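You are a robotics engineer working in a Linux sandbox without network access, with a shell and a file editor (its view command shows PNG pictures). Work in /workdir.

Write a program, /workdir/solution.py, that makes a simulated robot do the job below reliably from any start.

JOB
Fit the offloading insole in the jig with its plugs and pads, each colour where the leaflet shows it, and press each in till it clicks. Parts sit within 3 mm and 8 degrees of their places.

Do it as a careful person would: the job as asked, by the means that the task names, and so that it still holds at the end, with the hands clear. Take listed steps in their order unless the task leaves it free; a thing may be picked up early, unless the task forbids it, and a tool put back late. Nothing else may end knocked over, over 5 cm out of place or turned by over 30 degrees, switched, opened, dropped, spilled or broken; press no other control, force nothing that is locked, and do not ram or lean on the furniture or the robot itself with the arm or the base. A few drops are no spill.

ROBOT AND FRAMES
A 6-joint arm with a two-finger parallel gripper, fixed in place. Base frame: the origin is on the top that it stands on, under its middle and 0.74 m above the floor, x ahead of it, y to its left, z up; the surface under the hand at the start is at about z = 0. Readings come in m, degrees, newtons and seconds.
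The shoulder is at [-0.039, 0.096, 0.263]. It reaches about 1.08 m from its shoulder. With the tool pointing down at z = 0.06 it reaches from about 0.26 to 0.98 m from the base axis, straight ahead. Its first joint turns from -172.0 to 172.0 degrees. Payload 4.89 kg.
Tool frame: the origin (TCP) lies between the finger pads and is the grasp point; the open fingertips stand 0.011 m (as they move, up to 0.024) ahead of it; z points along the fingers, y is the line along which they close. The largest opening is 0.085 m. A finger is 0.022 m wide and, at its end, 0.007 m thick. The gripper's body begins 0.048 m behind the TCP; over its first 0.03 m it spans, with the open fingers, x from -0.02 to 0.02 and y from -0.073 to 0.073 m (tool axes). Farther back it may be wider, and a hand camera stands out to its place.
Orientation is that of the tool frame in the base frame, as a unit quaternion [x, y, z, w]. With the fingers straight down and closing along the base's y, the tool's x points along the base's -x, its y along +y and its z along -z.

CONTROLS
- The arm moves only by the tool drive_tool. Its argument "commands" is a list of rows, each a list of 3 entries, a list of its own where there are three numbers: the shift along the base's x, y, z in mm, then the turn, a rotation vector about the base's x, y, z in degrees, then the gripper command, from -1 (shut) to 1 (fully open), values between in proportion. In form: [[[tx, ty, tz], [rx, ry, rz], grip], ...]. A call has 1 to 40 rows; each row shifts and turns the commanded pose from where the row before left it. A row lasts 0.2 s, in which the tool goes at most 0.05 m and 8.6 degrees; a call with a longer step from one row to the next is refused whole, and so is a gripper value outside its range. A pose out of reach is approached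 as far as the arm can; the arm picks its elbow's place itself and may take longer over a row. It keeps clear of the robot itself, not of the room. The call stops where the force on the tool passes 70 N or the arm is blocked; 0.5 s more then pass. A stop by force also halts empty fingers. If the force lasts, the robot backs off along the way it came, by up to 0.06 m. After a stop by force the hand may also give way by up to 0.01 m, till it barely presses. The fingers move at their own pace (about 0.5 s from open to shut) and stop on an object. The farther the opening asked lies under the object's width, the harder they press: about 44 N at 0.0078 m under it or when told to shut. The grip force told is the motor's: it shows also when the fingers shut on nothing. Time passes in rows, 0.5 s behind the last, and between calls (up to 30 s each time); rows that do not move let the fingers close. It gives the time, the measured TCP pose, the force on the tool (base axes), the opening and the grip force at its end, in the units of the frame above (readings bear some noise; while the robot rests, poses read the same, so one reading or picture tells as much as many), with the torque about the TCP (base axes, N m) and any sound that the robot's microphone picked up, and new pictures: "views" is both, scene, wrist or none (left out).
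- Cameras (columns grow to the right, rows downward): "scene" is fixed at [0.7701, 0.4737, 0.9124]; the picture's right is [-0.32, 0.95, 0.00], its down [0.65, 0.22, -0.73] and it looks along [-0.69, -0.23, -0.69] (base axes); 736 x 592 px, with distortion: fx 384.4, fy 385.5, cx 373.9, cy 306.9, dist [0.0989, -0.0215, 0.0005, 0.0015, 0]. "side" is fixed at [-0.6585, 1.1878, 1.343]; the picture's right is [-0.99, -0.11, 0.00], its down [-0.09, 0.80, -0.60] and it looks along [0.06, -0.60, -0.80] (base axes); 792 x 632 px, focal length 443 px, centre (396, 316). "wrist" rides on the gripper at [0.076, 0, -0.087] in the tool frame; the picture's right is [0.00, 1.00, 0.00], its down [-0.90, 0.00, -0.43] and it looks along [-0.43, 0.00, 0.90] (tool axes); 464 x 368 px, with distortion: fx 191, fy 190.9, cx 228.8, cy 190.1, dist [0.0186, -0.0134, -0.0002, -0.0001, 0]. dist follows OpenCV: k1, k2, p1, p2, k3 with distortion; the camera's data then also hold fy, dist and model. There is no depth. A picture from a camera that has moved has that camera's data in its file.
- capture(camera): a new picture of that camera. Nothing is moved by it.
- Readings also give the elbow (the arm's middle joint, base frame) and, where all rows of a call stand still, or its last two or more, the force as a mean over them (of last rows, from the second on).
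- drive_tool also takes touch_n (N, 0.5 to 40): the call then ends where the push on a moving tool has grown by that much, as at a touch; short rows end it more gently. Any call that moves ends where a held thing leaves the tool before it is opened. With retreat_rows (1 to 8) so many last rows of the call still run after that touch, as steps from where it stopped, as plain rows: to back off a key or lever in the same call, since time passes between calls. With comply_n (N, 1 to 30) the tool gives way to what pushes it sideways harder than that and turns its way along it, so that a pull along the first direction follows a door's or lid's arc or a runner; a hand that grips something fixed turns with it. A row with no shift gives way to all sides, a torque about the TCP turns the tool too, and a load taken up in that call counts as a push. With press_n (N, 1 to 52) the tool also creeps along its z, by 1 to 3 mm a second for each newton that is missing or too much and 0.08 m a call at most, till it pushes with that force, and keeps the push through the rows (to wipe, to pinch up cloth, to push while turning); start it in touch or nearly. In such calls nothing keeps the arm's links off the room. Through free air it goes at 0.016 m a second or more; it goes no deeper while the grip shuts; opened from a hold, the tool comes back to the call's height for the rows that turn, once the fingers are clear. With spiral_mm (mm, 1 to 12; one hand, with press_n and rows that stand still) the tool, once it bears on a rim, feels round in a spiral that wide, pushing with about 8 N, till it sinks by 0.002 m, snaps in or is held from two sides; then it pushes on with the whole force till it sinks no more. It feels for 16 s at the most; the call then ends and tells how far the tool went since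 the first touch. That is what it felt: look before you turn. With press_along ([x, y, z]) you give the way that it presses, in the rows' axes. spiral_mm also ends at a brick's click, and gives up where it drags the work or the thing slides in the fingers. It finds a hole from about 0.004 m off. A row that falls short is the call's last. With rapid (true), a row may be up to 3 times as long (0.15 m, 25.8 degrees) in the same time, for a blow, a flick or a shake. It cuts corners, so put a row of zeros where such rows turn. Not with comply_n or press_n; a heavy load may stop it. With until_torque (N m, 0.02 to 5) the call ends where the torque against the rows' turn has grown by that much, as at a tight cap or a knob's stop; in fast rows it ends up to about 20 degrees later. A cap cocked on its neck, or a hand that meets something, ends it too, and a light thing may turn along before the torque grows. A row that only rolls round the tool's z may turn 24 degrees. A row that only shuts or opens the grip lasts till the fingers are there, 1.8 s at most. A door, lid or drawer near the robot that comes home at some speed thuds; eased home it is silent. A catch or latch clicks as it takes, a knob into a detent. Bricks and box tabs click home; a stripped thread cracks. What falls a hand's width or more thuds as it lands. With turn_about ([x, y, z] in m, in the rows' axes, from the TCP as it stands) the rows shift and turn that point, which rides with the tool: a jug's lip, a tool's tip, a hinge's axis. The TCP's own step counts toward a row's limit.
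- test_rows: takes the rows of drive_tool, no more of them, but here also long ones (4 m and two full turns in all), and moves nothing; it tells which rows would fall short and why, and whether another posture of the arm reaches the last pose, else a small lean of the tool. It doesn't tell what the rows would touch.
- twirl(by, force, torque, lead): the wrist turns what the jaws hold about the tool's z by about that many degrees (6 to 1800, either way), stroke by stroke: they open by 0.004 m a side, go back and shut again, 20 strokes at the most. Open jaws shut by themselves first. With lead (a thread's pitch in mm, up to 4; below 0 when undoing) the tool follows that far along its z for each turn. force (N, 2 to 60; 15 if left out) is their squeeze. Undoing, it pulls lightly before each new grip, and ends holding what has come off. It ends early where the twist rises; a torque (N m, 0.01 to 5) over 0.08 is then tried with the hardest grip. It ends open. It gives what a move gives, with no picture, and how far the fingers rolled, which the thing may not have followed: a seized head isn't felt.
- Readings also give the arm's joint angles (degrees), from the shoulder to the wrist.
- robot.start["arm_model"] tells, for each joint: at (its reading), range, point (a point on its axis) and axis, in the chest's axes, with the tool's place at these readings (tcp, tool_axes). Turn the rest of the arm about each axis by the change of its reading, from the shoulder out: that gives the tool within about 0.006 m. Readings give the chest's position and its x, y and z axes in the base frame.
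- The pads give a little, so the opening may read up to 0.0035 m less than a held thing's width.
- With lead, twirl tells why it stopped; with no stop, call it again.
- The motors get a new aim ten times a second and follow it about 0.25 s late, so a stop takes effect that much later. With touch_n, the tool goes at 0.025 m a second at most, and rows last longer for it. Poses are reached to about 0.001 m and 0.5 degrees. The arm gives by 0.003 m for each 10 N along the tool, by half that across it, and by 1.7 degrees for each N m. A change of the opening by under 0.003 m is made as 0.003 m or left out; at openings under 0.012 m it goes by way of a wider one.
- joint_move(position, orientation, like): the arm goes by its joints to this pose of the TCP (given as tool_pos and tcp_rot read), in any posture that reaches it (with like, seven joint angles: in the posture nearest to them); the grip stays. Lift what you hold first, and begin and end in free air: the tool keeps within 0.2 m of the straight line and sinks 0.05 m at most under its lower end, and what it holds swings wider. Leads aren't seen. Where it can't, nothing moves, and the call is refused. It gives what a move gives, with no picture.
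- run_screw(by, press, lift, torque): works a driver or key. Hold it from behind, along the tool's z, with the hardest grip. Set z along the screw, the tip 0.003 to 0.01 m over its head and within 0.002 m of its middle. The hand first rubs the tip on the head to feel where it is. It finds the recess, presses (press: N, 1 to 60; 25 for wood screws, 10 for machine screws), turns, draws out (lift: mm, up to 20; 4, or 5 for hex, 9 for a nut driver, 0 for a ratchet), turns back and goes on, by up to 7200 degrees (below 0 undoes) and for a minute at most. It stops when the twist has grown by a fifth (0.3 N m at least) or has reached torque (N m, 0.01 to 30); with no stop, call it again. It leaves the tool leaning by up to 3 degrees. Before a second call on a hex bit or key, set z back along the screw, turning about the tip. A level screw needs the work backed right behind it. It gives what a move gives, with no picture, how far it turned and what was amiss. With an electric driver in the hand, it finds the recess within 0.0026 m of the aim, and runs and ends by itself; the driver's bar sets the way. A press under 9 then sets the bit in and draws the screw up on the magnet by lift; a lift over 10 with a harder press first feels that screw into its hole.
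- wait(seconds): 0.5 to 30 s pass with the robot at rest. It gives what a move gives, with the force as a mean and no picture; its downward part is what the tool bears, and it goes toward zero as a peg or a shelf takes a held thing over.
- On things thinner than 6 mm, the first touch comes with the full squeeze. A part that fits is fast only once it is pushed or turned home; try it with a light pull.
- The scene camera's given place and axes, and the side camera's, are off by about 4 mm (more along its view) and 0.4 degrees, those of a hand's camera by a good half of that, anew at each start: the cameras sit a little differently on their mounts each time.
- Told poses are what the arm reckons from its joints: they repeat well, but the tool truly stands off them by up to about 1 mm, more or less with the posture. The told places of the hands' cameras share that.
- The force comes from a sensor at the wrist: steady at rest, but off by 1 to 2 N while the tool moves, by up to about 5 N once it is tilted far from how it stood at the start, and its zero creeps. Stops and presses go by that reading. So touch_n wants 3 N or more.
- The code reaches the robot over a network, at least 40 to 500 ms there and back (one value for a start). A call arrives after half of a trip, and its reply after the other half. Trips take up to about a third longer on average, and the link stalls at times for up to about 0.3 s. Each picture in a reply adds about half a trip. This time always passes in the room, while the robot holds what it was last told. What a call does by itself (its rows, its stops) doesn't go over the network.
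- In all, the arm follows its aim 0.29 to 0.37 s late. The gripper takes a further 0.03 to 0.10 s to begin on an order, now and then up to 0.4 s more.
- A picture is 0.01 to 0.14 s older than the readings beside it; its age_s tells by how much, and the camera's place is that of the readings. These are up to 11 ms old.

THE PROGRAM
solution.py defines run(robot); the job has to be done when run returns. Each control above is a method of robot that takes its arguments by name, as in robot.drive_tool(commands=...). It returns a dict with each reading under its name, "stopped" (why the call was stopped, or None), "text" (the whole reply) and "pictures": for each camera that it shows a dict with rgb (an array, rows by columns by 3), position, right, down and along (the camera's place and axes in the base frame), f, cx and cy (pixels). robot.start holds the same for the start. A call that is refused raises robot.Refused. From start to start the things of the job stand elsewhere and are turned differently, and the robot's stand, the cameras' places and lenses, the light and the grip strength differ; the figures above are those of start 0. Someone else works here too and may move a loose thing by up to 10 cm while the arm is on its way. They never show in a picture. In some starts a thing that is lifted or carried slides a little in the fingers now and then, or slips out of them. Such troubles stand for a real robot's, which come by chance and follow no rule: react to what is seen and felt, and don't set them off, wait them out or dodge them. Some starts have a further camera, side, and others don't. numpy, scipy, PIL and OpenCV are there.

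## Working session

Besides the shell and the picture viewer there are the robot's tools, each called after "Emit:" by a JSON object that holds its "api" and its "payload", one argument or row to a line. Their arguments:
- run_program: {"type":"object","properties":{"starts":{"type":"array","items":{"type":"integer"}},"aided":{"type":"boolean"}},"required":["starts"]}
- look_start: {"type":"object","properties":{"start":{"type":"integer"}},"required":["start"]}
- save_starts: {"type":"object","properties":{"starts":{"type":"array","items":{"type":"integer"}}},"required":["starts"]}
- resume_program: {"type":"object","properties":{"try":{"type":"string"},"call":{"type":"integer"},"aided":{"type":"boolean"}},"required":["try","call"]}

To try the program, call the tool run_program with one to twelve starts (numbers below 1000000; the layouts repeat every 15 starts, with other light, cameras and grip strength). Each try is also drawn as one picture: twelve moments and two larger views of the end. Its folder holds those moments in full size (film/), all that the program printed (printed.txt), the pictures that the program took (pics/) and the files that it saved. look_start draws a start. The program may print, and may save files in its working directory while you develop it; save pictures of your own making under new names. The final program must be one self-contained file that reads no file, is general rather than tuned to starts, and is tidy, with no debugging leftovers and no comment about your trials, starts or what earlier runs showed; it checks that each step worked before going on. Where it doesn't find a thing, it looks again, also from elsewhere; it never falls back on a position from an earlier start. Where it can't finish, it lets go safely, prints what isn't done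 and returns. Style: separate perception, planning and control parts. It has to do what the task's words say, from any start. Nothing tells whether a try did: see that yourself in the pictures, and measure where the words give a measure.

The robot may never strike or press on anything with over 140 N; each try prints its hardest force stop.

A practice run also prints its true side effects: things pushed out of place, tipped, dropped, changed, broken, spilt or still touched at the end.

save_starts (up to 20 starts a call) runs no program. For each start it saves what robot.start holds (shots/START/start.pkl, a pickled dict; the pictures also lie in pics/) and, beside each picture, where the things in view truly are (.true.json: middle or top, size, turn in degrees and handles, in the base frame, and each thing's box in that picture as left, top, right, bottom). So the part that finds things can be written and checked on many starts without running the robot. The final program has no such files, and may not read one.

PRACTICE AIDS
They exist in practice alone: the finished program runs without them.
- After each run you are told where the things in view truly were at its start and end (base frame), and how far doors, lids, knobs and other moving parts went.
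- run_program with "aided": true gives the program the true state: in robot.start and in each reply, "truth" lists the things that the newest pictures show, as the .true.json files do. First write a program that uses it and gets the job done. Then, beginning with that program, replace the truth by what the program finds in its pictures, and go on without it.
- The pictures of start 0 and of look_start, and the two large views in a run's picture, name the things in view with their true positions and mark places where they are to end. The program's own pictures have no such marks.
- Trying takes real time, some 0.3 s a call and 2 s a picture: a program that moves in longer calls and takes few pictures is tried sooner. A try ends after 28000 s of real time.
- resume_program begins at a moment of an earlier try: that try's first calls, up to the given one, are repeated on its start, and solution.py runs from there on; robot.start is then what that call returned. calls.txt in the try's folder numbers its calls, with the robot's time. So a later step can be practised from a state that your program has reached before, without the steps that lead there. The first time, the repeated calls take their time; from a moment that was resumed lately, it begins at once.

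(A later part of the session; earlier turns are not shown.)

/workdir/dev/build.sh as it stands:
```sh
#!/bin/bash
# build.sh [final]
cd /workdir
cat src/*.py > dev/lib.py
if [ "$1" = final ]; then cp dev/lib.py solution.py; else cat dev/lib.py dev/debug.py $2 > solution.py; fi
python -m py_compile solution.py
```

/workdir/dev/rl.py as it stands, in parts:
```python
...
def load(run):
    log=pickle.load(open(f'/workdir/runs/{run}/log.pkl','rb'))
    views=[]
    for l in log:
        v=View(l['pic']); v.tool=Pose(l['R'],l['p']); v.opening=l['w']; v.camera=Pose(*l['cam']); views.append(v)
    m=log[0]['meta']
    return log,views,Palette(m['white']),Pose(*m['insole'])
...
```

Emit:
{"api": "run_program", "payload": {
  "starts": [125,126,127,128,129]
}}

```text
start 125: the program ran to its end; ended at 742 s after 526 calls; force stops 0; side effects: none; picture: runs/034_start125/film.png
truly, at the start (base frame, m): heel plug middle [0.446, 0.728, 0.013], turned 145.0 degrees; arch pad middle [0.388, 0.65, 0.016], turned -12.0 degrees; side wedge middle [-0.002, 0.303, 0.014], turned 88.0 degrees; forefoot dome middle [-0.167, 0.183, 0.015], turned 49.0 degrees; toe bar middle [0.303, 0.89, 0.014], turned -31.0 degrees; soft plug middle [-0.094, 0.326, 0.013], turned 176.0 degrees; medium plug middle [0.471, 0.871, 0.007], turned 143.0 degrees; firm plug middle [-0.098, 0.204, 0.013], turned 144.0 degrees; firm plug middle [0.256, 0.765, 0.013], turned -120.0 degrees; medium plug middle [-0.154, 0.389, 0.013], turned -156.0 degrees; soft plug middle [0.352, 0.822, 0.013], turned 38.0 degrees; offloading insole middle [0.107, 0.572, 0.017], turned -135.0 degrees; insole jig middle [0.11, 0.569, 0.01], turned -135.0 degrees; insole right board middle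 [-0.131, 0.307, 0.004], turned -136.0 degrees
truly, at the end (base frame, m): heel plug middle [0.183, 0.649, 0.019], turned 172.0 degrees; arch pad middle [0.14, 0.586, 0.023], turned -135.0 degrees; side wedge middle [0.116, 0.613, 0.021], turned -135.0 degrees; forefoot dome middle [0.09, 0.556, 0.022], turned -135.0 degrees; toe bar middle [0.035, 0.514, 0.021], turned -135.0 degrees; soft plug middle [0.043, 0.472, 0.019], turned 167.0 degrees; medium plug middle [0.047, 0.562, 0.019], turned 165.0 degrees; firm plug middle [0.053, 0.544, 0.019], turned 102.0 degrees; firm plug middle [0.061, 0.527, 0.019], turned -135.0 degrees; medium plug middle [0.073, 0.513, 0.019], turned 165.0 degrees; soft plug middle [0.088, 0.503, 0.019], turned 45.0 degrees; offloading insole middle [0.107, 0.573, 0.017], turned -135.0 degrees; insole jig middle [0.11, 0.569, 0.01], turned -135.0 degrees; insole leaflet middle [0.333, 0.364, 0.133], turned -140.0 degrees; insole left board middle [0.362, 0.772, 0.004], turned -135.0 degrees; insole right board middle [-0.131, 0.307, 0.004], turned -136.0 degrees
big toe: the red part is out of sight; trying again
big toe: the red part isn't where it was; trying again
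big toe: the red part clicked in
first ball: the red part clicked in
second ball: the yellow part clicked in
fifth ball: the yellow part clicked in
third ball: the blue part clicked in
fourth ball: the blue part clicked in
heel: the pink part clicked in
side wedge: the purple part clicked in
arch: the green part slipped; trying again
arch: the green part clicked in
toe bar: the orange part clicked in
forefoot dome: the teal part clicked in
All parts are fitted.

start 126: the program ran to its end; ended at 937 s after 593 calls; force stops 0; side effects: none; picture: runs/034_start126/film.png
truly, at the start (base frame, m): heel plug middle [0.679, -0.347, 0.013], turned 83.0 degrees; arch pad middle [0.768, -0.432, 0.008], turned -174.0 degrees; side wedge middle [0.138, -0.385, 0.014], turned 19.0 degrees; forefoot dome middle [0.116, -0.325, 0.015], turned -22.0 degrees; toe bar middle [0.921, -0.207, 0.014], turned 86.0 degrees; soft plug middle [0.164, -0.28, 0.013], turned -67.0 degrees; firm plug middle [0.029, -0.261, 0.013], turned 72.0 degrees; firm plug middle [0.722, -0.19, 0.013], turned -165.0 degrees; medium plug middle [0.198, -0.185, 0.013], turned 160.0 degrees; soft plug middle [0.878, -0.094, 0.005], turned -16.0 degrees
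truly, at the end (base frame, m): heel plug middle [0.589, -0.221, 0.019], turned 90.0 degrees; arch pad middle [0.513, -0.235, 0.023], turned -180.0 degrees; side wedge middle [0.516, -0.199, 0.021], turned 180.0 degrees; forefoot dome middle [0.457, -0.221, 0.022], turned -179.0 degrees; toe bar middle [0.389, -0.212, 0.021], turned 180.0 degrees; soft plug middle [0.364, -0.247, 0.019], turned 0.0 degrees; medium plug middle [0.431, -0.186, 0.019], turned 120.0 degrees; firm plug middle [0.423, -0.204, 0.019], turned 61.0 degrees; firm plug middle [0.417, -0.221, 0.019], turned 179.0 degrees; medium plug middle [0.414, -0.239, 0.019], turned 179.0 degrees; soft plug middle [0.417, -0.257, 0.019], turned -62.0 degrees; offloading insole middle [0.481, -0.221, 0.017], turned 180.0 degrees; insole jig middle [0.48, -0.225, 0.01], turned -180.0 degrees; insole leaflet middle [0.481, -0.52, 0.133], turned 177.0 degrees; insole right board middle [0.158, -0.26, 0.004], turned -180.0 degrees; insole left board middle [0.802, -0.26, 0.004], turned -180.0 degrees
big toe: the red part clicked in
first ball: the red part clicked in
second ball: the yellow part clicked in
fifth ball: the yellow part slipped; trying again
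fifth ball: the yellow part clicked in
third ball: the blue part clicked in
fourth ball: the arm didn't get there (stopped in row 5: the held thing left the tool; the commanded pose is now the measured one); trying again
fourth ball: the blue part isn't where it was; trying again
fourth ball: the blue part clicked in
heel: the pink part clicked in
side wedge: the part has shifted in the fingers; trying again
side wedge: the purple part clicked in
arch: the arm didn't get there (stopped in row 25: the held thing left the tool; the commanded pose is now the measured one); trying again
arch: the arm didn't get there (stopped in row 12: the held thing left the tool; the commanded pose is now the measured one); trying again
arch: the green part clicked in
toe bar: the orange part clicked in
forefoot dome: the teal part clicked in
All parts are fitted.

start 127: the program ran to its end; ended at 3089 s after 1542 calls; force stops 0; side effects: none; picture: runs/034_start127/film.png
truly, at the start (base frame, m): heel plug middle [0.869, -0.403, 0.011], turned 32.0 degrees; arch pad middle [0.789, -0.404, 0.014], turned -41.0 degrees; side wedge middle [0.16, -0.369, 0.014], turned -7.0 degrees; forefoot dome middle [0.071, -0.35, 0.015], turned 115.0 degrees; toe bar middle [0.822, -0.217, 0.014], turned -88.0 degrees; soft plug middle [-0.015, -0.313, 0.013], turned -144.0 degrees; medium plug middle [0.621, -0.368, 0.013], turned -163.0 degrees; firm plug middle [0.145, -0.265, 0.013], turned -114.0 degrees; firm plug middle [0.672, -0.19, 0.013], turned -165.0 degrees; medium plug middle [0.155, -0.183, 0.013], turned 160.0 degrees; soft plug middle [0.879, -0.227, 0.013], turned 59.0 degrees; insole leaflet middle [0.41, -0.521, 0.133], turned -177.0 degrees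; offloading insole middle [0.43, -0.221, 0.017], turned 180.0 degrees; insole jig middle [0.43, -0.225, 0.01], turned -180.0 degrees; insole right board middle [0.115, -0.258, 0.004], turned -180.0 degrees
truly, at the end (base frame, m): heel plug middle [0.538, -0.221, 0.019], turned 28.0 degrees; arch pad middle [0.463, -0.235, 0.023], turned -179.0 degrees; side wedge middle [0.466, -0.199, 0.021], turned -180.0 degrees; forefoot dome middle [0.406, -0.221, 0.022], turned 180.0 degrees; toe bar middle [0.339, -0.212, 0.021], turned -180.0 degrees; soft plug middle [0.315, -0.248, 0.019], turned -120.0 degrees; medium plug middle [0.364, -0.239, 0.019], turned 179.0 degrees; firm plug middle [0.366, -0.221, 0.019], turned -61.0 degrees; firm plug middle [0.372, -0.204, 0.019], turned -180.0 degrees; medium plug middle [0.109, -0.158, 0.013], turned 158.0 degrees; soft plug middle [0.368, -0.257, 0.019], turned 61.0 degrees; insole left board middle [0.752, -0.26, 0.004], turned -180.0 degrees; blue shorts middle [0.833, -0.548, 0.032], its own corners (two of the hem, then the upper outer ends) [[0.874, -0.508, 0.001], [0.747, -0.536, 0.002], [0.782, -0.585, 0.002], [0.918, -0.595, 0.001]], the middle of its top edge [0.829, -0.656, 0.004], 23% lying open; insole jig middle [0.43, -0.225, 0.01], turned 180.0 degrees; offloading insole middle [0.43, -0.221, 0.017], turned -180.0 degrees
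big toe: the red part clicked in
first ball: the red part clicked in
second ball: the yellow part wasn't gripped; trying again
second ball: the yellow part isn't where it was; trying again
second ball: the yellow part clicked in
fifth ball: there is no free viewpoint; trying again
fifth ball: the yellow part wasn't gripped; trying again
fifth ball: there is no free viewpoint; trying again
fifth ball: there is no free viewpoint; trying again
fifth ball: the yellow part isn't where it was; trying again
fifth ball: the yellow part isn't where it was; trying again
fifth ball: the yellow part isn't where it was; trying again
fifth ball: the yellow part isn't where it was; trying again
fifth ball: the yellow part isn't where it was; trying again
fifth ball: the yellow part isn't where it was; trying again
fifth ball: the yellow part isn't where it was; trying again
fifth ball: no yellow part was found
third ball: the blue part clicked in
fourth ball: the blue part clicked in
heel: the pink part clicked in
side wedge: the purple part clicked in
arch: the green part clicked in
toe bar: the orange part clicked in
forefoot dome: the teal part clicked in
fifth ball: there is no free viewpoint; trying again
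fifth ball: there is no free viewpoint; trying again
fifth ball: there is no free viewpoint; trying again
fifth ball: the yellow part isn't where it was; trying again
fifth ball: the yellow part isn't where it was; trying again
fifth ball: the yellow part isn't where it was; trying again
fifth ball: the yellow part isn't where it was; trying again
fifth ball: the yellow part isn't where it was; trying again
fifth ball: the yellow part isn't where it was; trying again
fifth ball: no yellow part was found
Not done: fifth ball

start 128: the program ran to its end; ended at 854 s after 519 calls; force stops 0; side effects: none; picture: runs/034_start128/film.png
truly, at the start (base frame, m): heel plug middle [0.713, 0.167, 0.012], turned 113.0 degrees; arch pad middle [0.757, 0.299, 0.016], turned -134.0 degrees; side wedge middle [0.28, -0.198, 0.014], turned 9.0 degrees; forefoot dome middle [0.239, -0.283, 0.015], turned -149.0 degrees; toe bar middle [0.655, 0.442, 0.014], turned 113.0 degrees; soft plug middle [0.197, -0.25, 0.013], turned -28.0 degrees; medium plug middle [0.838, 0.308, 0.013], turned 3.0 degrees; firm plug middle [0.371, -0.136, 0.013], turned 131.0 degrees; firm plug middle [0.581, 0.331, 0.013], turned -129.0 degrees; medium plug middle [0.2, -0.057, 0.013], turned -155.0 degrees; soft plug middle [0.695, 0.396, 0.013], turned -58.0 degrees; insole leaflet middle [0.633, -0.123, 0.133], turned -136.0 degrees; offloading insole middle [0.425, 0.112, 0.017], turned -135.0 degrees; insole jig middle [0.428, 0.11, 0.01], turned -135.0 degrees
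truly, at the end (base frame, m): heel plug middle [0.502, 0.189, 0.019], turned 114.0 degrees; arch pad middle [0.458, 0.125, 0.023], turned -135.0 degrees; side wedge middle [0.435, 0.153, 0.021], turned -135.0 degrees; forefoot dome middle [0.408, 0.096, 0.022], turned -135.0 degrees; toe bar middle [0.354, 0.054, 0.021], turned -135.0 degrees; soft plug middle [0.361, 0.012, 0.019], turned 45.0 degrees; medium plug middle [0.365, 0.102, 0.019], turned -16.0 degrees; firm plug middle [0.38, 0.067, 0.019], turned 165.0 degrees; firm plug middle [0.372, 0.084, 0.019], turned -135.0 degrees; medium plug middle [0.391, 0.053, 0.019], turned -136.0 degrees; soft plug middle [0.406, 0.043, 0.019], turned -75.0 degrees; offloading insole middle [0.425, 0.113, 0.017], turned -135.0 degrees; insole jig middle [0.428, 0.11, 0.01], turned -135.0 degrees; insole leaflet middle [0.633, -0.123, 0.133], turned -136.0 degrees; insole right board middle [0.224, -0.138, 0.004], turned -135.0 degrees; insole left board middle [0.687, 0.322, 0.004], turned -144.0 degrees
big toe: the red part clicked in
first ball: the red part clicked in
second ball: the yellow part clicked in
fifth ball: the yellow part clicked in
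third ball: the blue part clicked in
fourth ball: the blue part clicked in
heel: the pink part clicked in
side wedge: the purple part clicked in
arch: the green part clicked in
toe bar: the orange part clicked in
forefoot dome: the teal part clicked in
All parts are fitted.

start 129: the program ran to its end; ended at 859 s after 563 calls; force stops 0; side effects: none; picture: runs/034_start129/film.png
truly, at the start (base frame, m): heel plug middle [0.942, -0.308, 0.011], turned 39.0 degrees; arch pad middle [0.653, -0.376, 0.013], turned 37.0 degrees; side wedge middle [0.196, -0.319, 0.014], turned -132.0 degrees; forefoot dome middle [0.047, -0.386, 0.015], turned 33.0 degrees; toe bar middle [0.916, -0.152, 0.014], turned -39.0 degrees; medium plug middle [0.881, -0.349, 0.013], turned 44.0 degrees; firm plug middle [0.722, -0.19, 0.013], turned -165.0 degrees; soft plug middle [0.901, -0.232, 0.013], turned 157.0 degrees; offloading insole middle [0.48, -0.221, 0.017], turned 180.0 degrees; insole jig middle [0.48, -0.225, 0.01], turned -180.0 degrees; insole left board middle [0.802, -0.26, 0.004], turned -180.0 degrees
truly, at the end (base frame, m): heel plug middle [0.588, -0.221, 0.019], turned 37.0 degrees; arch pad middle [0.513, -0.235, 0.023], turned -179.0 degrees; side wedge middle [0.516, -0.199, 0.021], turned 180.0 degrees; forefoot dome middle [0.456, -0.221, 0.022], turned 180.0 degrees; toe bar middle [0.389, -0.212, 0.021], turned 179.0 degrees; soft plug middle [0.364, -0.247, 0.019], turned -1.0 degrees; medium plug middle [0.43, -0.186, 0.019], turned 60.0 degrees; firm plug middle [0.422, -0.204, 0.019], turned -60.0 degrees; firm plug middle [0.416, -0.221, 0.019], turned -179.0 degrees; medium plug middle [0.414, -0.239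, 0.019], turned 179.0 degrees; soft plug middle [0.417, -0.257, 0.019], turned 118.0 degrees; offloading insole middle [0.48, -0.221, 0.017], turned -180.0 degrees; insole jig middle [0.48, -0.225, 0.01], turned -180.0 degrees; insole leaflet middle [0.507, -0.533, 0.133], turned 178.0 degrees; insole right board middle [0.158, -0.26, 0.004], turned 180.0 degrees; insole left board middle [0.802, -0.26, 0.004], turned -180.0 degrees
big toe: the red part clicked in
first ball: the red part clicked in
second ball: the yellow part clicked in
fifth ball: the yellow part clicked in
third ball: the blue part clicked in
fourth ball: the blue part clicked in
heel: the pink part clicked in
side wedge: the purple part clicked in
arch: the green part clicked in
toe bar: the orange part clicked in
forefoot dome: the teal part clicked in
All parts are fitted.
```

```bash
cd /workdir && python3 - <<'E'
import json,glob,numpy as np
P=np.array([.109,-.158,.013])
for f in sorted(glob.glob('runs/034_start127/pics/*_wrist.json'),key=lambda f:int(f.split('/')[-1].split('_')[0]))[:90]:
    d=json.load(open(f)); p=np.array(d['position']); v=P-p; z=v@d['along']
    u=(d['cx']+d['f']*(v@d['right'])/z, d['cy']+d['f']*(v@d['down'])/z)
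    print(f.split('/')[-1][:4],p,'dist %.3f'%np.linalg.norm(v),'px %.0f %.0f'%u if z>0 else '')
E
cat src/28_parts.py
```

```text
000_ [ 0.247  -0.4637  0.4029] dist 0.514 px 428 -0
003_ [ 0.4144 -0.2203  0.2627] dist 0.399 px 355 -588
007_ [ 0.4267 -0.2104  0.1821] dist 0.364 px -237 16
011_ [ 0.4376 -0.2201  0.1822] dist 0.375 px 189 336
015_ [ 0.4273 -0.2311  0.1822] dist 0.368 px 558 184
018_ [ 0.4166 -0.2208  0.182 ] dist 0.357 px 812 -3039
022_ [ 0.284  -0.3381  0.2166] dist 0.323 
026_ [ 0.2105 -0.2592  0.3153] dist 0.335 px 168 168
030_ [ 0.1055 -0.2578  0.2995] dist 0.303 px 140 23
034_ [ 0.6917 -0.2611  0.3143] dist 0.664 px 192 333
037_ [ 0.8716 -0.2638  0.315 ] dist 0.827 px 196 367
045_ [ 0.0164 -0.3019  0.1921] dist 0.248 px 328 287
049_ [ 0.0331 -0.3845  0.1003] dist 0.254 px 201 238
054_ [-0.0896 -0.3725  0.1688] dist 0.331 px 619 -48
057_ [ 0.0627 -0.265   0.1669] dist 0.193 px 375 110
061_ [ 0.0219 -0.3704  0.0826] dist 0.240 px 187 251
065_ [ 0.0007 -0.3775  0.0574] dist 0.249 px -409 130
082_ [ 0.3171 -0.3682  0.1884] dist 0.344 px 634 24
086_ [ 0.2577 -0.3661  0.1139] dist 0.275 
091_ [ 0.3222 -0.29    0.106 ] dist 0.267 
094_ [ 0.374  -0.3274  0.0844] dist 0.323 px -170 204
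099_ [ 0.2744 -0.3636  0.0845] dist 0.273 
102_ [ 0.2879 -0.2982  0.0681] dist 0.234 
107_ [ 0.3765 -0.3261  0.0853] dist 0.324 px -153 205
114_ [ 0.3908 -0.3162  0.1443] dist 0.349 px -78 266
118_ [ 0.3871 -0.2457  0.1537] dist 0.324 px 162 338
138_ [ 0.8708 -0.2388  0.1953] dist 0.787 
142_ [ 0.8108 -0.2175  0.1135] dist 0.711 
145_ [ 0.9026 -0.295   0.1132] dist 0.812 
148_ [ 0.8467 -0.266   0.0564] dist 0.747 
152_ [ 0.8611 -0.1795  0.0564] dist 0.754 
158_ [ 0.9183 -0.1624  0.1527] dist 0.821 px -193 392
163_ [ 0.402  -0.1933  0.1534] dist 0.327 px -65 240
181_ [ 0.1755 -0.1572  0.1924] dist 0.191 px 285 104
184_ [ 0.1802 -0.2632  0.1325] dist 0.174 px 434 105
188_ [ 0.2309 -0.1527  0.1331] dist 0.171 px 20 87
192_ [ 0.1988 -0.1068  0.1684] dist 0.187 px 80 37
195_ [ 0.1654 -0.2741  0.1661] dist 0.200 px 376 47
199_ [ 0.2379 -0.2099  0.1677] dist 0.208 px 399 140
202_ [ 0.1954 -0.1004  0.1665] dist 0.185 px 130 49
205_ [ 0.1658 -0.2743  0.1667] dist 0.201 px 374 49
215_ [ 0.1849 -0.1944  0.1926] dist 0.198 px 239 53
222_ [ 0.6135 -0.3775  0.1949] dist 0.579 px 1248 -233
225_ [ 0.6752 -0.4142  0.1139] dist 0.630 px 881 245
228_ [ 0.5675 -0.3241  0.1157] dist 0.498 
231_ [ 0.5739 -0.3855  0.0564] dist 0.519 
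238_ [ 0.6948 -0.3469  0.1528] dist 0.631 px 41 413
242_ [ 0.4375 -0.238   0.1537] dist 0.366 px 174 357
257_ [ 0.3585 -0.1861  0.3165] dist 0.394 px 261 -214
260_ [ 0.4075 -0.2523  0.3154] dist 0.435 px 351 -341
264_ [ 0.1772 -0.2507  0.3158] dist 0.324 px 301 39
267_ [ 0.0588 -0.1805  0.8364] dist 0.825 px 234 113
270_ [ 0.6386 -0.2528  0.3165] dist 0.618 px 618 -2379
273_ [ 0.1556 -0.1818  0.8231] dist 0.812 px 235 143
276_ [-0.0416 -0.2497  0.3156] dist 0.350 px 281 194
280_ [ 0.7828 -0.2541  0.3011] dist 0.739 
283_ [ 0.8675 -0.3294  0.2065] dist 0.801 px -3374 -1022
286_ [ 0.7581 -0.3756  0.2467] dist 0.723 px -813 -286
289_ [ 0.538  -0.3748  0.2458] dist 0.534 px -466 -289
292_ [ 0.3185 -0.3734  0.2462] dist 0.380 px -109 -285
295_ [ 0.0987 -0.3721  0.2462] dist 0.317 px 246 -283
299_ [-0.0652 -0.4886  0.2634] dist 0.450 px 456 61
302_ [ 0.9875 -0.089   0.2458] dist 0.911 px 638 316
305_ [ 0.7599 -0.0897  0.2457] dist 0.695 px 920 14
308_ [ 0.5408 -0.0888  0.2456] dist 0.495 px 686 16
311_ [ 0.3203 -0.0879  0.2455] dist 0.322 px 454 15
318_ [ 0.2604 -0.1691  0.1689] dist 0.218 px 348 115
321_ [ 0.2339 -0.0764  0.1149] dist 0.181 px 113 116
324_ [ 0.2848 -0.2499  0.1478] dist 0.240 px 109 117
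327_ [ 0.2589 -0.1725  0.1681] dist 0.216 px 111 116
331_ [ 0.2352 -0.0748  0.115 ] dist 0.182 px 112 118
334_ [ 0.2871 -0.2474  0.1491] dist 0.241 px 111 117
337_ [ 0.2312 -0.0762  0.1119] dist 0.177 px 113 118
340_ [ 0.2313 -0.0763  0.1118] dist 0.177 px 113 119
343_ [ 0.2316 -0.0765  0.1128] dist 0.178 px 113 117
346_ [ 0.2316 -0.0765  0.1128] dist 0.178 px 113 117
349_ [ 0.2316 -0.0765  0.1128] dist 0.178 px 113 117
365_ [ 0.2617 -0.1424  0.1701] dist 0.220 px 347 115
368_ [ 0.2542 -0.0217  0.1512] dist 0.242 px 113 115
371_ [ 0.2451 -0.3032  0.1511] dist 0.242 px 112 114
375_ [ 0.2607 -0.1434  0.1722] dist 0.220 px 113 116
378_ [ 0.2547 -0.0197  0.1513] dist 0.244 px 112 117
381_ [ 0.2461 -0.3012  0.151 ] dist 0.242 px 112 115
385_ [ 0.1802 -0.2592  0.3166] dist 0.328 px 316 90
388_ [ 0.0339 -0.2482  0.3113] dist 0.321 px 285 202
391_ [ 0.3333 -0.2514  0.2998] dist 0.376 px 469 -749
394_ [ 0.4948 -0.252   0.2662] dist 0.471 
397_ [ 0.6577 -0.2535  0.2146] dist 0.592 
401_ [ 0.7286 -0.2874  0.2098] dist 0.663 
404_ [ 0.6984 -0.2845  0.2058] dist 0.633 


# ======================================================================================
# Perception: loose parts
# ======================================================================================

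LYING_HEIGHT = 0.013


@dataclass(eq=False)
class Sighting:
    """A patch that may be a loose part; doubt grows as its size departs from the part's."""
    colour: str
    position: np.ndarray
    doubt: float = 0.0
    blob: Blob = None


def well_seen(view, points):
    """Whether points appear clear of the hand, near enough and steeply enough to tell a part."""
    sight = points - view.camera.p
    distance = np.linalg.norm(sight, axis=-1)
    return view.look_up(points, view.rgb)[1] & (distance < 0.5) & (-sight[..., 2] > 0.6 * distance)


def sight_parts(view, palette, hidden):
    sightings = []
    for colour, shape in SHAPE_OF.items():
        for blob in find_blobs(view, palette, colour, hidden):
            position = view.on_plane([blob.pixel], LYING_HEIGHT)[0]
            sight = position - view.camera.p
            facing = unit(sight) @ view.camera.R[:, 2]
            size = blob.area * (sight @ sight) * facing ** 3 / view.focal.prod() / shape.area
            span = np.linalg.norm(view.on_plane(blob.hull, LYING_HEIGHT) - position, axis=1).max()
            if 0.25 < size < 2.4 and span < 1.5 * shape.radius + 5 * MM and well_seen(view, position[None])[0]:
                sightings.append(Sighting(colour, position, abs(np.log(size)), blob))
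    return sightings


def triangulate(blobs):
    """The point nearest to the lines of sight of some blobs."""
    weight, pull = 1e-3 * np.outer(UP, UP), 1e-3 * LYING_HEIGHT * UP
    for blob in blobs:
        ray = blob.view.rays([blob.pixel])[0]
        across = np.eye(3) - np.outer(ray, ray)
        weight, pull = weight + across, pull + across @ blob.view.camera.p
    return np.linalg.solve(weight, pull)


def resting_ways(shape):
    """Rough attitudes, each with its turn about the vertical left open: upright first."""
    bearings = np.arange(0, 360 / shape.symmetry, 30 if shape.flat_top else 90)
    tilts = (35, 90) if shape.flat_top else (30, 90, 155)
    ways = [np.eye(3)] + [turn("x", tilt) @ turn("z", b) for tilt in tilts for b in bearings]
    if shape.flat_top:
        return ways
    return [way @ shortest_turn(shape.long_axis, [1, 0, 0]) for way in ways + [turn("x", 180)]]


def fit_part(shape, outlines):
    """The pose that explains a part's outlines best, however it lies, and its mismatch."""
    middle = triangulate([outline.blob for outline in outlines])
    free = belief([30, 30, 30, 60, 60, 60])

    def posed(R):
        return Pose(R, middle - R @ (shape.centroid + [0, 0, shape.height / 2]))

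    def roughness(pose):
        return sum(np.abs(outline.errors(shape, pose)[0] * outline.sigma).mean() for outline in outlines)

    starts = [min((posed(turn("z", yaw + half) @ way) for yaw in range(0, 180, 20)), key=roughness)
              for way in resting_ways(shape) for half in (0, 180)]
    fits = sorted((fit_shape(shape, outlines, start, free, 8) for start in starts), key=lambda fit: fit.misfit)
    poses = [fit_shape(shape, outlines, fit.pose, free, 20).pose for fit in fits[:4]]
    pose = min(poses, key=lambda pose: mismatch(shape, outlines, pose))
    axes = [shape.long_axis] + ([] if shape.flat_top else [UP, np.cross(UP, shape.long_axis)])
    poses = [pose] + [fit_shape(shape, outlines, shape.half_turned(pose, axis), free, 20).pose for axis in axes]
    pose = min(poses, key=lambda pose: mismatch(shape, outlines, pose))
    if shape.flat_top and pose.tilt > 90:
        pose = shape.overturned(pose)
    if pose.tilt < 45 and np.ptp(pose(at_height(shape.outline, 0))[:, 2]) < 0.6 * BOARD_TOP:
        pose = settle(shape, outlines, pose)
    return pose, mismatch(shape, outlines, pose)


def nearest_floor(height):
    return min((0, BOARD_TOP, JIG_TOP, INSOLE_TOP), key=lambda floor: abs(floor - height))


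def mismatch(shape, outlines, pose):
    """How badly a pose suits the outlines, each allowed a small shift, and the surface below."""
    leeway = belief([0.5, 0.5, 0.5, 0.1, 0.1, 0.1])
    misfit = np.mean([fit_shape(shape, [outline], pose, leeway, 4).misfit for outline in outlines])
    lowest = pose(shape.points)[:, 2].min()
    return misfit + min(0.15 * ((lowest - nearest_floor(lowest)) / MM) ** 2, 0.6) + 0.05 * (pose.tilt > 120)


def settle(shape, outlines, pose):
    """Refits a part that lies flat, drawn towards the height of the nearest surface."""
    floor = nearest_floor(pose.p[2])
    pose = fit_shape(shape, outlines, level([*pose.p[:2], floor], pose.yaw), belief([30, 30, 30, 0.01, 0.01, 60])).pose
    return level(pose.p + UP * np.clip(floor - pose.p[2], -MM, MM) / 2, pose.yaw)


def right_way_up(shape, pose, outline):
    """Evidence (above 0: for) that a flat-topped part has its ends as in the pose and not swapped.

    The underside's chamfer is twice as wide as the top's bevel, which shows in the shading
    across each edge that faces the camera.
    """
    view = outline.view
    pose = fit_shape(shape, [outline], pose, belief([1, 1, 1, 1, 1, 2])).pose
    steps = np.arange(-2.5, 12, 0.5)
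    profiles = []
    for (a, b), (z, end) in itertools.product(zip(shape.outline, np.roll(shape.outline, -1, axis=0)),
                                              ((shape.WALL_TOP, 1), (shape.LEAD_IN, -1))):
        rim = at_height(np.linspace(a, b, 12)[2:-2], z)
        outward = np.r_[unit([b[1] - a[1], a[0] - b[0]]), 0]
        if unit(view.camera.p - pose(rim[4])) @ pose.R @ unit(outward + end * UP) < 0.45:
            continue
        pixels = view.project(pose(rim))
        along = unit(pixels[-1] - pixels[0])
        across = (view.project(pose(rim + (end * UP - outward) * MM)) - pixels).mean(axis=0)
        across -= (across @ along) * along
        widths = np.linalg.norm(across) / MM * np.array([shape.BEVEL, shape.LEAD_IN])[::end]
        if widths.max() > 2.5:
            at = steps[steps < widths.max() + 3]
            profile = view.sample(pixels[:, None] + at[:, None] * unit(across)).mean(axis=0)
            profiles.append((at, profile, widths))
    if not profiles:
        return 0.0
    errors = np.array([[[band_error(at, profile, width, blur) for width in widths]
                        for at, profile, widths in profiles] for blur in (0.6, 0.8, 1.05, 1.35)])
    kept, swapped = errors.sum(axis=1).min(axis=0) + 10 * len(profiles)
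    return float(np.log(swapped / kept))


def band_error(at, profile, width, blur):
    """What is left of a profile after fitting a blurred band of this width between two surfaces."""
    errors = []
    for shift in (-0.4, -0.2, 0, 0.2, 0.4):
        edges = [0.5 + 0.5 * np.tanh(0.85 * (at - shift - place) / blur) for place in (0, width)]
        terms = np.stack([np.ones_like(at), at, *edges], axis=1)
        errors.append(np.square(profile - terms @ np.linalg.lstsq(terms, profile, rcond=None)[0]).sum())
    return min(errors)


def rim_mask(view, insole):
    """The pixels on or next to the insole's edge and the rims of its pockets."""
    mask = view.fill([])
    for polygon in [INSOLE_EDGE] + [socket.rim for socket in SOCKETS]:
        cv2.polylines(mask, [np.int32(np.round(view.project(insole(at_height(polygon, 0)))))], True, 1, 4)
    return mask


def fit_held(view, shape, hold, clutter=0):
    """A held part's pose in the tool's frame from its outline, or None if it isn't about as expected."""
    hidden, expected = view.hand_mask(1) | clutter, view.tool @ hold
    prior = belief([1.2, 0.5, 0.2, 0.2, 0.4, 2.5], view.tool.R)
    best, most = None, 5
    for shift in (0, -1.5 * MM, 1.5 * MM):
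        pose, matched = expected.shifted(shift * view.tool.R[:, 0]), 0
        for _ in range(3):
            hull = cv2.convexHull(np.float32(view.project(pose(shape.points))))[:, 0]
            outline = Outline(Blob(view, "", hull.mean(axis=0), 0.0, hull), hidden, bleed=0)
            if len(outline.points) <= 5:
                break
            pose = fit_shape(shape, [outline], pose, prior, 8, expected).pose
            error, slope = outline.errors(shape, pose)
            endways = np.abs(slope[:, :3] @ view.tool.R[:, 0]) > np.abs(slope[:, :3] @ view.tool.R[:, 1]) / 2
            matched = np.sum(endways & (np.abs(error * outline.sigma) < 0.6))
        if matched > most:
            best, most = view.tool.inv() @ pose, matched + 2
    return best


class Terrain:
    """The heights round a part: table, boards, the jig and other parts, but not the part itself."""

    REACH, CELL, CLUTTER = 0.09, 1 * MM, 0.04

    def __init__(self, target, others, palette, insole, centre):
        view = target.blob.view
        self.low = centre[:2] - self.REACH
        grid = raster(self.low, centre[:2] + self.REACH, self.CELL, BOARD_TOP)
        labels, known = view.look_up(grid, palette.label(view))
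        bare = labels == palette.index("table")
        known &= bare | (labels == palette.index("wood"))
        known &= view.look_up(grid, view.fill([view.on_plane(target.blob.hull, LYING_HEIGHT)], 2))[0] == 0
        known = ndimage.binary_erosion(known & bare) | ndimage.binary_erosion(known & ~bare)
        nearest = ndimage.distance_transform_edt(~known, return_distances=False, return_indices=True)
        heights = np.float32(np.where(bare[tuple(nearest)], 0, BOARD_TOP))
        paint(heights, insole(at_height(JIG, 0)), self.low, self.CELL, JIG_TOP)
        paint(heights, insole(at_height(INSOLE_EDGE * [1.06, 1.15], 0)), self.low, self.CELL, INSOLE_TOP)
        for blob in (other.blob for other in others if other.blob):
            paint(heights, blob.view.on_plane(blob.hull, LYING_HEIGHT), self.low, self.CELL, self.CLUTTER)
        self.heights = cv2.dilate(heights, cv2.getStructuringElement(cv2.MORPH_ELLIPSE, (5, 5)))

    def under(self, points):
        cells = np.clip(np.round((points[..., :2] - self.low) / self.CELL).astype(int), 0, min(self.heights.shape) - 1)
        return self.heights[cells[..., 1], cells[..., 0]]


@dataclass
class Part:
    """A loose part as measured from close by."""
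    colour: str
    shape: Shape
    pose: Pose
    terrain: Terrain
    way_up_known: bool

    @property
    def position(self):
        return self.pose(self.shape.centre)

    @property
    def upright(self):
        return self.way_up_known and self.pose.tilt < 1


def free_spots(view, palette, insole):
    """Points with bare table or bare board all round them, where a part can be put down."""
    disc = raster([-0.05, -0.05], [0.051, 0.051], 0.01)
    disc = disc[np.linalg.norm(disc, axis=-1) < 0.052]
    places = [(x, 0.14, 0, "table") for x in (-0.1, -0.05, 0, 0.05, 0.1)]
    places += [(side * x, y, BOARD_TOP, "wood") for side in (-1, 1) for x in (0.25, 0.31, 0.37)
               for y in (-0.04, 0.01, 0.06, 0.11)]
    spots = []
    for x, y, z, surface in places:
        spot = insole([x, y, z - INSOLE_TOP])
        labels, in_sight = view.look_up(spot + disc, palette.label(view))
        if in_sight.all() and np.mean(labels == palette.index(surface)) > 0.85:
            spots.append(spot)
    return spots


def find_heaps(view, palette, insole):
    """Posts (x, y, radius, height) that cover the cloth lying behind the boards."""
    cell = 0.01
    grid = insole(raster([-0.7, 0.2], [0.7, 0.5], cell, 0.01))
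    cloth = view.look_up(grid, palette.mask(view, "blue"))[0] & well_seen(view, grid)
    cloth = ndimage.binary_opening(ndimage.binary_closing(cloth, np.ones((3, 3))), np.ones((4, 4)))
    heights = np.minimum(0.02 + 1.5 * cell * ndimage.distance_transform_edt(cloth), 0.11)
    posts = np.dstack([grid[..., :2], np.full(cloth.shape, cell), heights])
    return posts[::2, ::2][cloth[::2, ::2]]
```

```bash
cd /workdir && cat > dev/mont.py <<'E'
import sys,cv2,numpy as np
run=sys.argv[1]; ids=sys.argv[2:]
ims=[]
for i in ids:
    im=cv2.imread(f'/workdir/runs/{run}/pics/{int(i):03d}_wrist.png'); cv2.putText(im,i,(5,360),0,.7,(0,255,255),2); ims.append(im)
while len(ims)%4: ims.append(0*ims[0])
cv2.imwrite('/workdir/pics/v.png',np.vstack([np.hstack(ims[k:k+4]) for k in range(0,len(ims),4)]))
E
python3 dev/mont.py 034_start127 181 205 215 311 318 321 349 365 368 371 378 267; python3 - <<'E'
import re
L=[l.split() for l in open('/workdir/runs/034_start127/calls.txt')]
s=''.join({'test_rows':'t','drive_tool':'D','capture':'c','joint_move':'J'}[l[3]] for l in L)
for k in range(150,400,50): print(k+1,L[k][1],s[k:k+50])
E
```

```text
151 295.0 DctDctDDctDctDctDctDctDDDDDtDctDJtDctDctDctDctDDDD
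201 388.4 ctDDcDDDDDDDDDDDtDctDctDctDctDctDctDctDctDctDctDct
251 466.6 DctDctDctDctDctDctDctDJtDctDctDctDctDctDctDctDctDc
301 549.5 tDctDctDJtDDDDtDJtDctDctDctDctDctDctDctDctDctDctDc
351 682.0 tDDctDctDctDctDDctDctDctDctDctDctDctDDcttDDctDJtDc
```

View /workdir/pics/v.png

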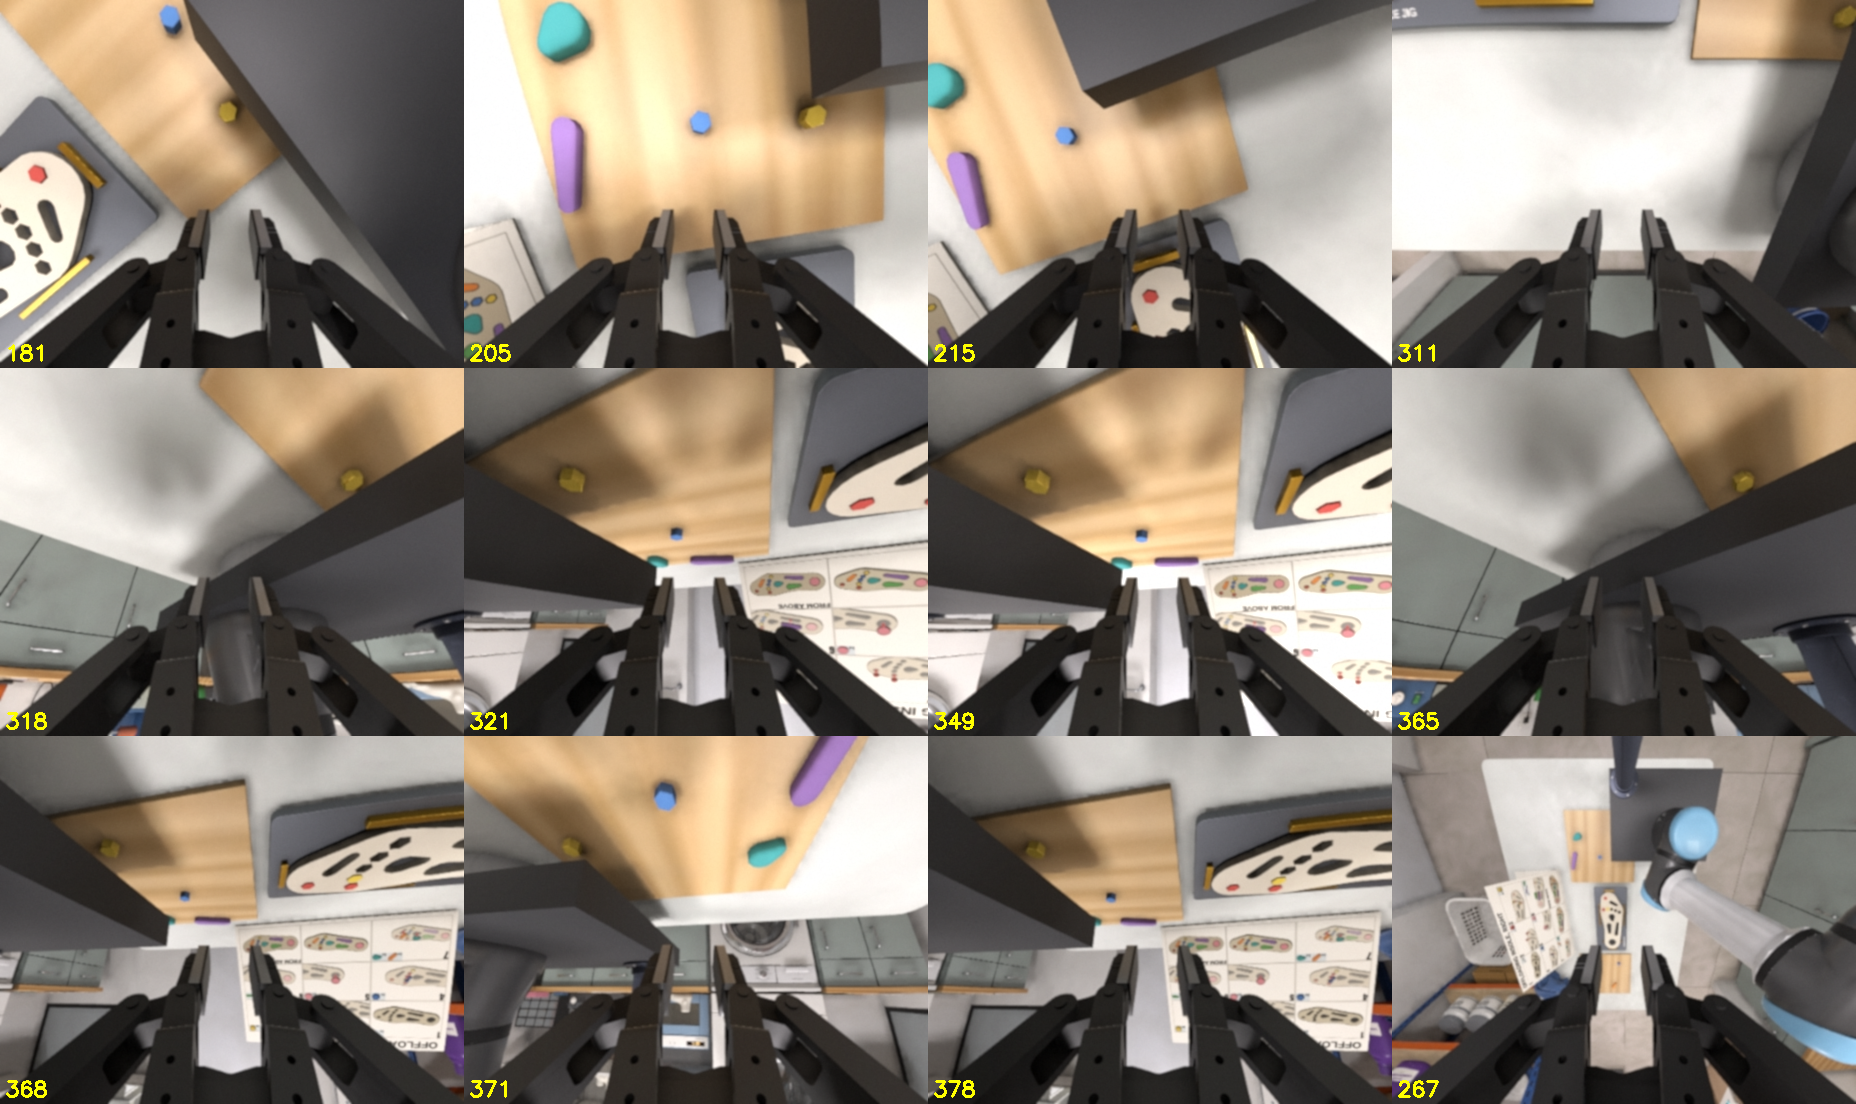

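```bash
cd /workdir
cat > solution.py <<'E'
def run(robot):
    print(robot.start["text"])
    robot.capture(camera="wrist")
    robot.capture(camera="scene")
E
```

```text
(no output)
```

Emit:
{"api": "resume_program", "payload": {
  "try": "034_start127",
  "call": 312
}}

```text
start 127: the program ran to its end; ended at 581 s after 2 calls; force stops 0; side effects: io right is still touched; picture: runs/035_start127/film.png
truly, at the start (base frame, m): heel plug middle [0.869, -0.403, 0.011], turned 32.0 degrees; arch pad middle [0.789, -0.404, 0.014], turned -41.0 degrees; side wedge middle [0.16, -0.369, 0.014], turned -7.0 degrees; forefoot dome middle [0.071, -0.35, 0.015], turned 115.0 degrees; toe bar middle [0.822, -0.217, 0.014], turned -88.0 degrees; soft plug middle [-0.015, -0.313, 0.013], turned -144.0 degrees; medium plug middle [0.621, -0.368, 0.013], turned -163.0 degrees; firm plug middle [0.145, -0.265, 0.013], turned -114.0 degrees; firm plug middle [0.672, -0.19, 0.013], turned -165.0 degrees; medium plug middle [0.155, -0.183, 0.013], turned 160.0 degrees; soft plug middle [0.879, -0.227, 0.013], turned 59.0 degrees; insole leaflet middle [0.41, -0.521, 0.133], turned -177.0 degrees; offloading insole middle [0.43, -0.221, 0.017], turned 180.0 degrees; insole jig middle [0.43, -0.225, 0.01], turned -180.0 degrees; insole right board middle [0.115, -0.258, 0.004], turned -180.0 degrees
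truly, at the end (base frame, m): heel plug middle [0.869, -0.403, 0.011], turned 32.0 degrees; arch pad middle [0.789, -0.404, 0.014], turned -41.0 degrees; side wedge middle [0.16, -0.369, 0.014], turned -7.0 degrees; forefoot dome middle [0.071, -0.35, 0.015], turned 115.0 degrees; toe bar middle [0.822, -0.217, 0.014], turned -88.0 degrees; soft plug middle [0.314, -0.247, 0.019], turned -121.0 degrees; medium plug middle [0.364, -0.239, 0.019], turned 179.0 degrees; firm plug middle [0.145, -0.265, 0.013], turned -114.0 degrees; firm plug middle [0.672, -0.19, 0.013], turned -165.0 degrees; medium plug middle [0.109, -0.158, 0.013], turned 158.0 degrees; soft plug middle [0.367, -0.257, 0.019], turned 61.0 degrees; insole right board middle [0.115, -0.258, 0.004], turned -180.0 degrees; offloading insole middle [0.43, -0.221, 0.017], turned 180.0 degrees; insole jig middle [0.43, -0.225, 0.01], turned -180.0 degrees; insole leaflet middle [0.41, -0.521, 0.133], turned -177.0 degrees
time: 580.0
tool_pos: [0.1349, -0.1593, 0.0311]
tcp_rot: [0.05, 0.815, -0.008, -0.578]
force: [3.2, -0.7, 3.3]
ft_torque: [0.04, -0.39, -0.08]
gripper_width: 0.0228
finger_force: 0.1
joint angles: [-52.1, 39.3, 0.0, 140.2, 118.0, 135.6, -16.9]
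elbow: [0.2312, -0.2079, 0.592]
joints allow a turn about the tool's z of: [10.0, -20.0]
chest position: [0.0001, -0.0001, 0.2631]
chest axes: [[1.0, 0.0, 0.0], [0.0, 1.0, 0.0], [0.0, 0.0, 1.0]]
stopped in row 8: the force on the tool changed by as much as was asked; the commanded pose now lies on the row's line, as far along as the tool got
```

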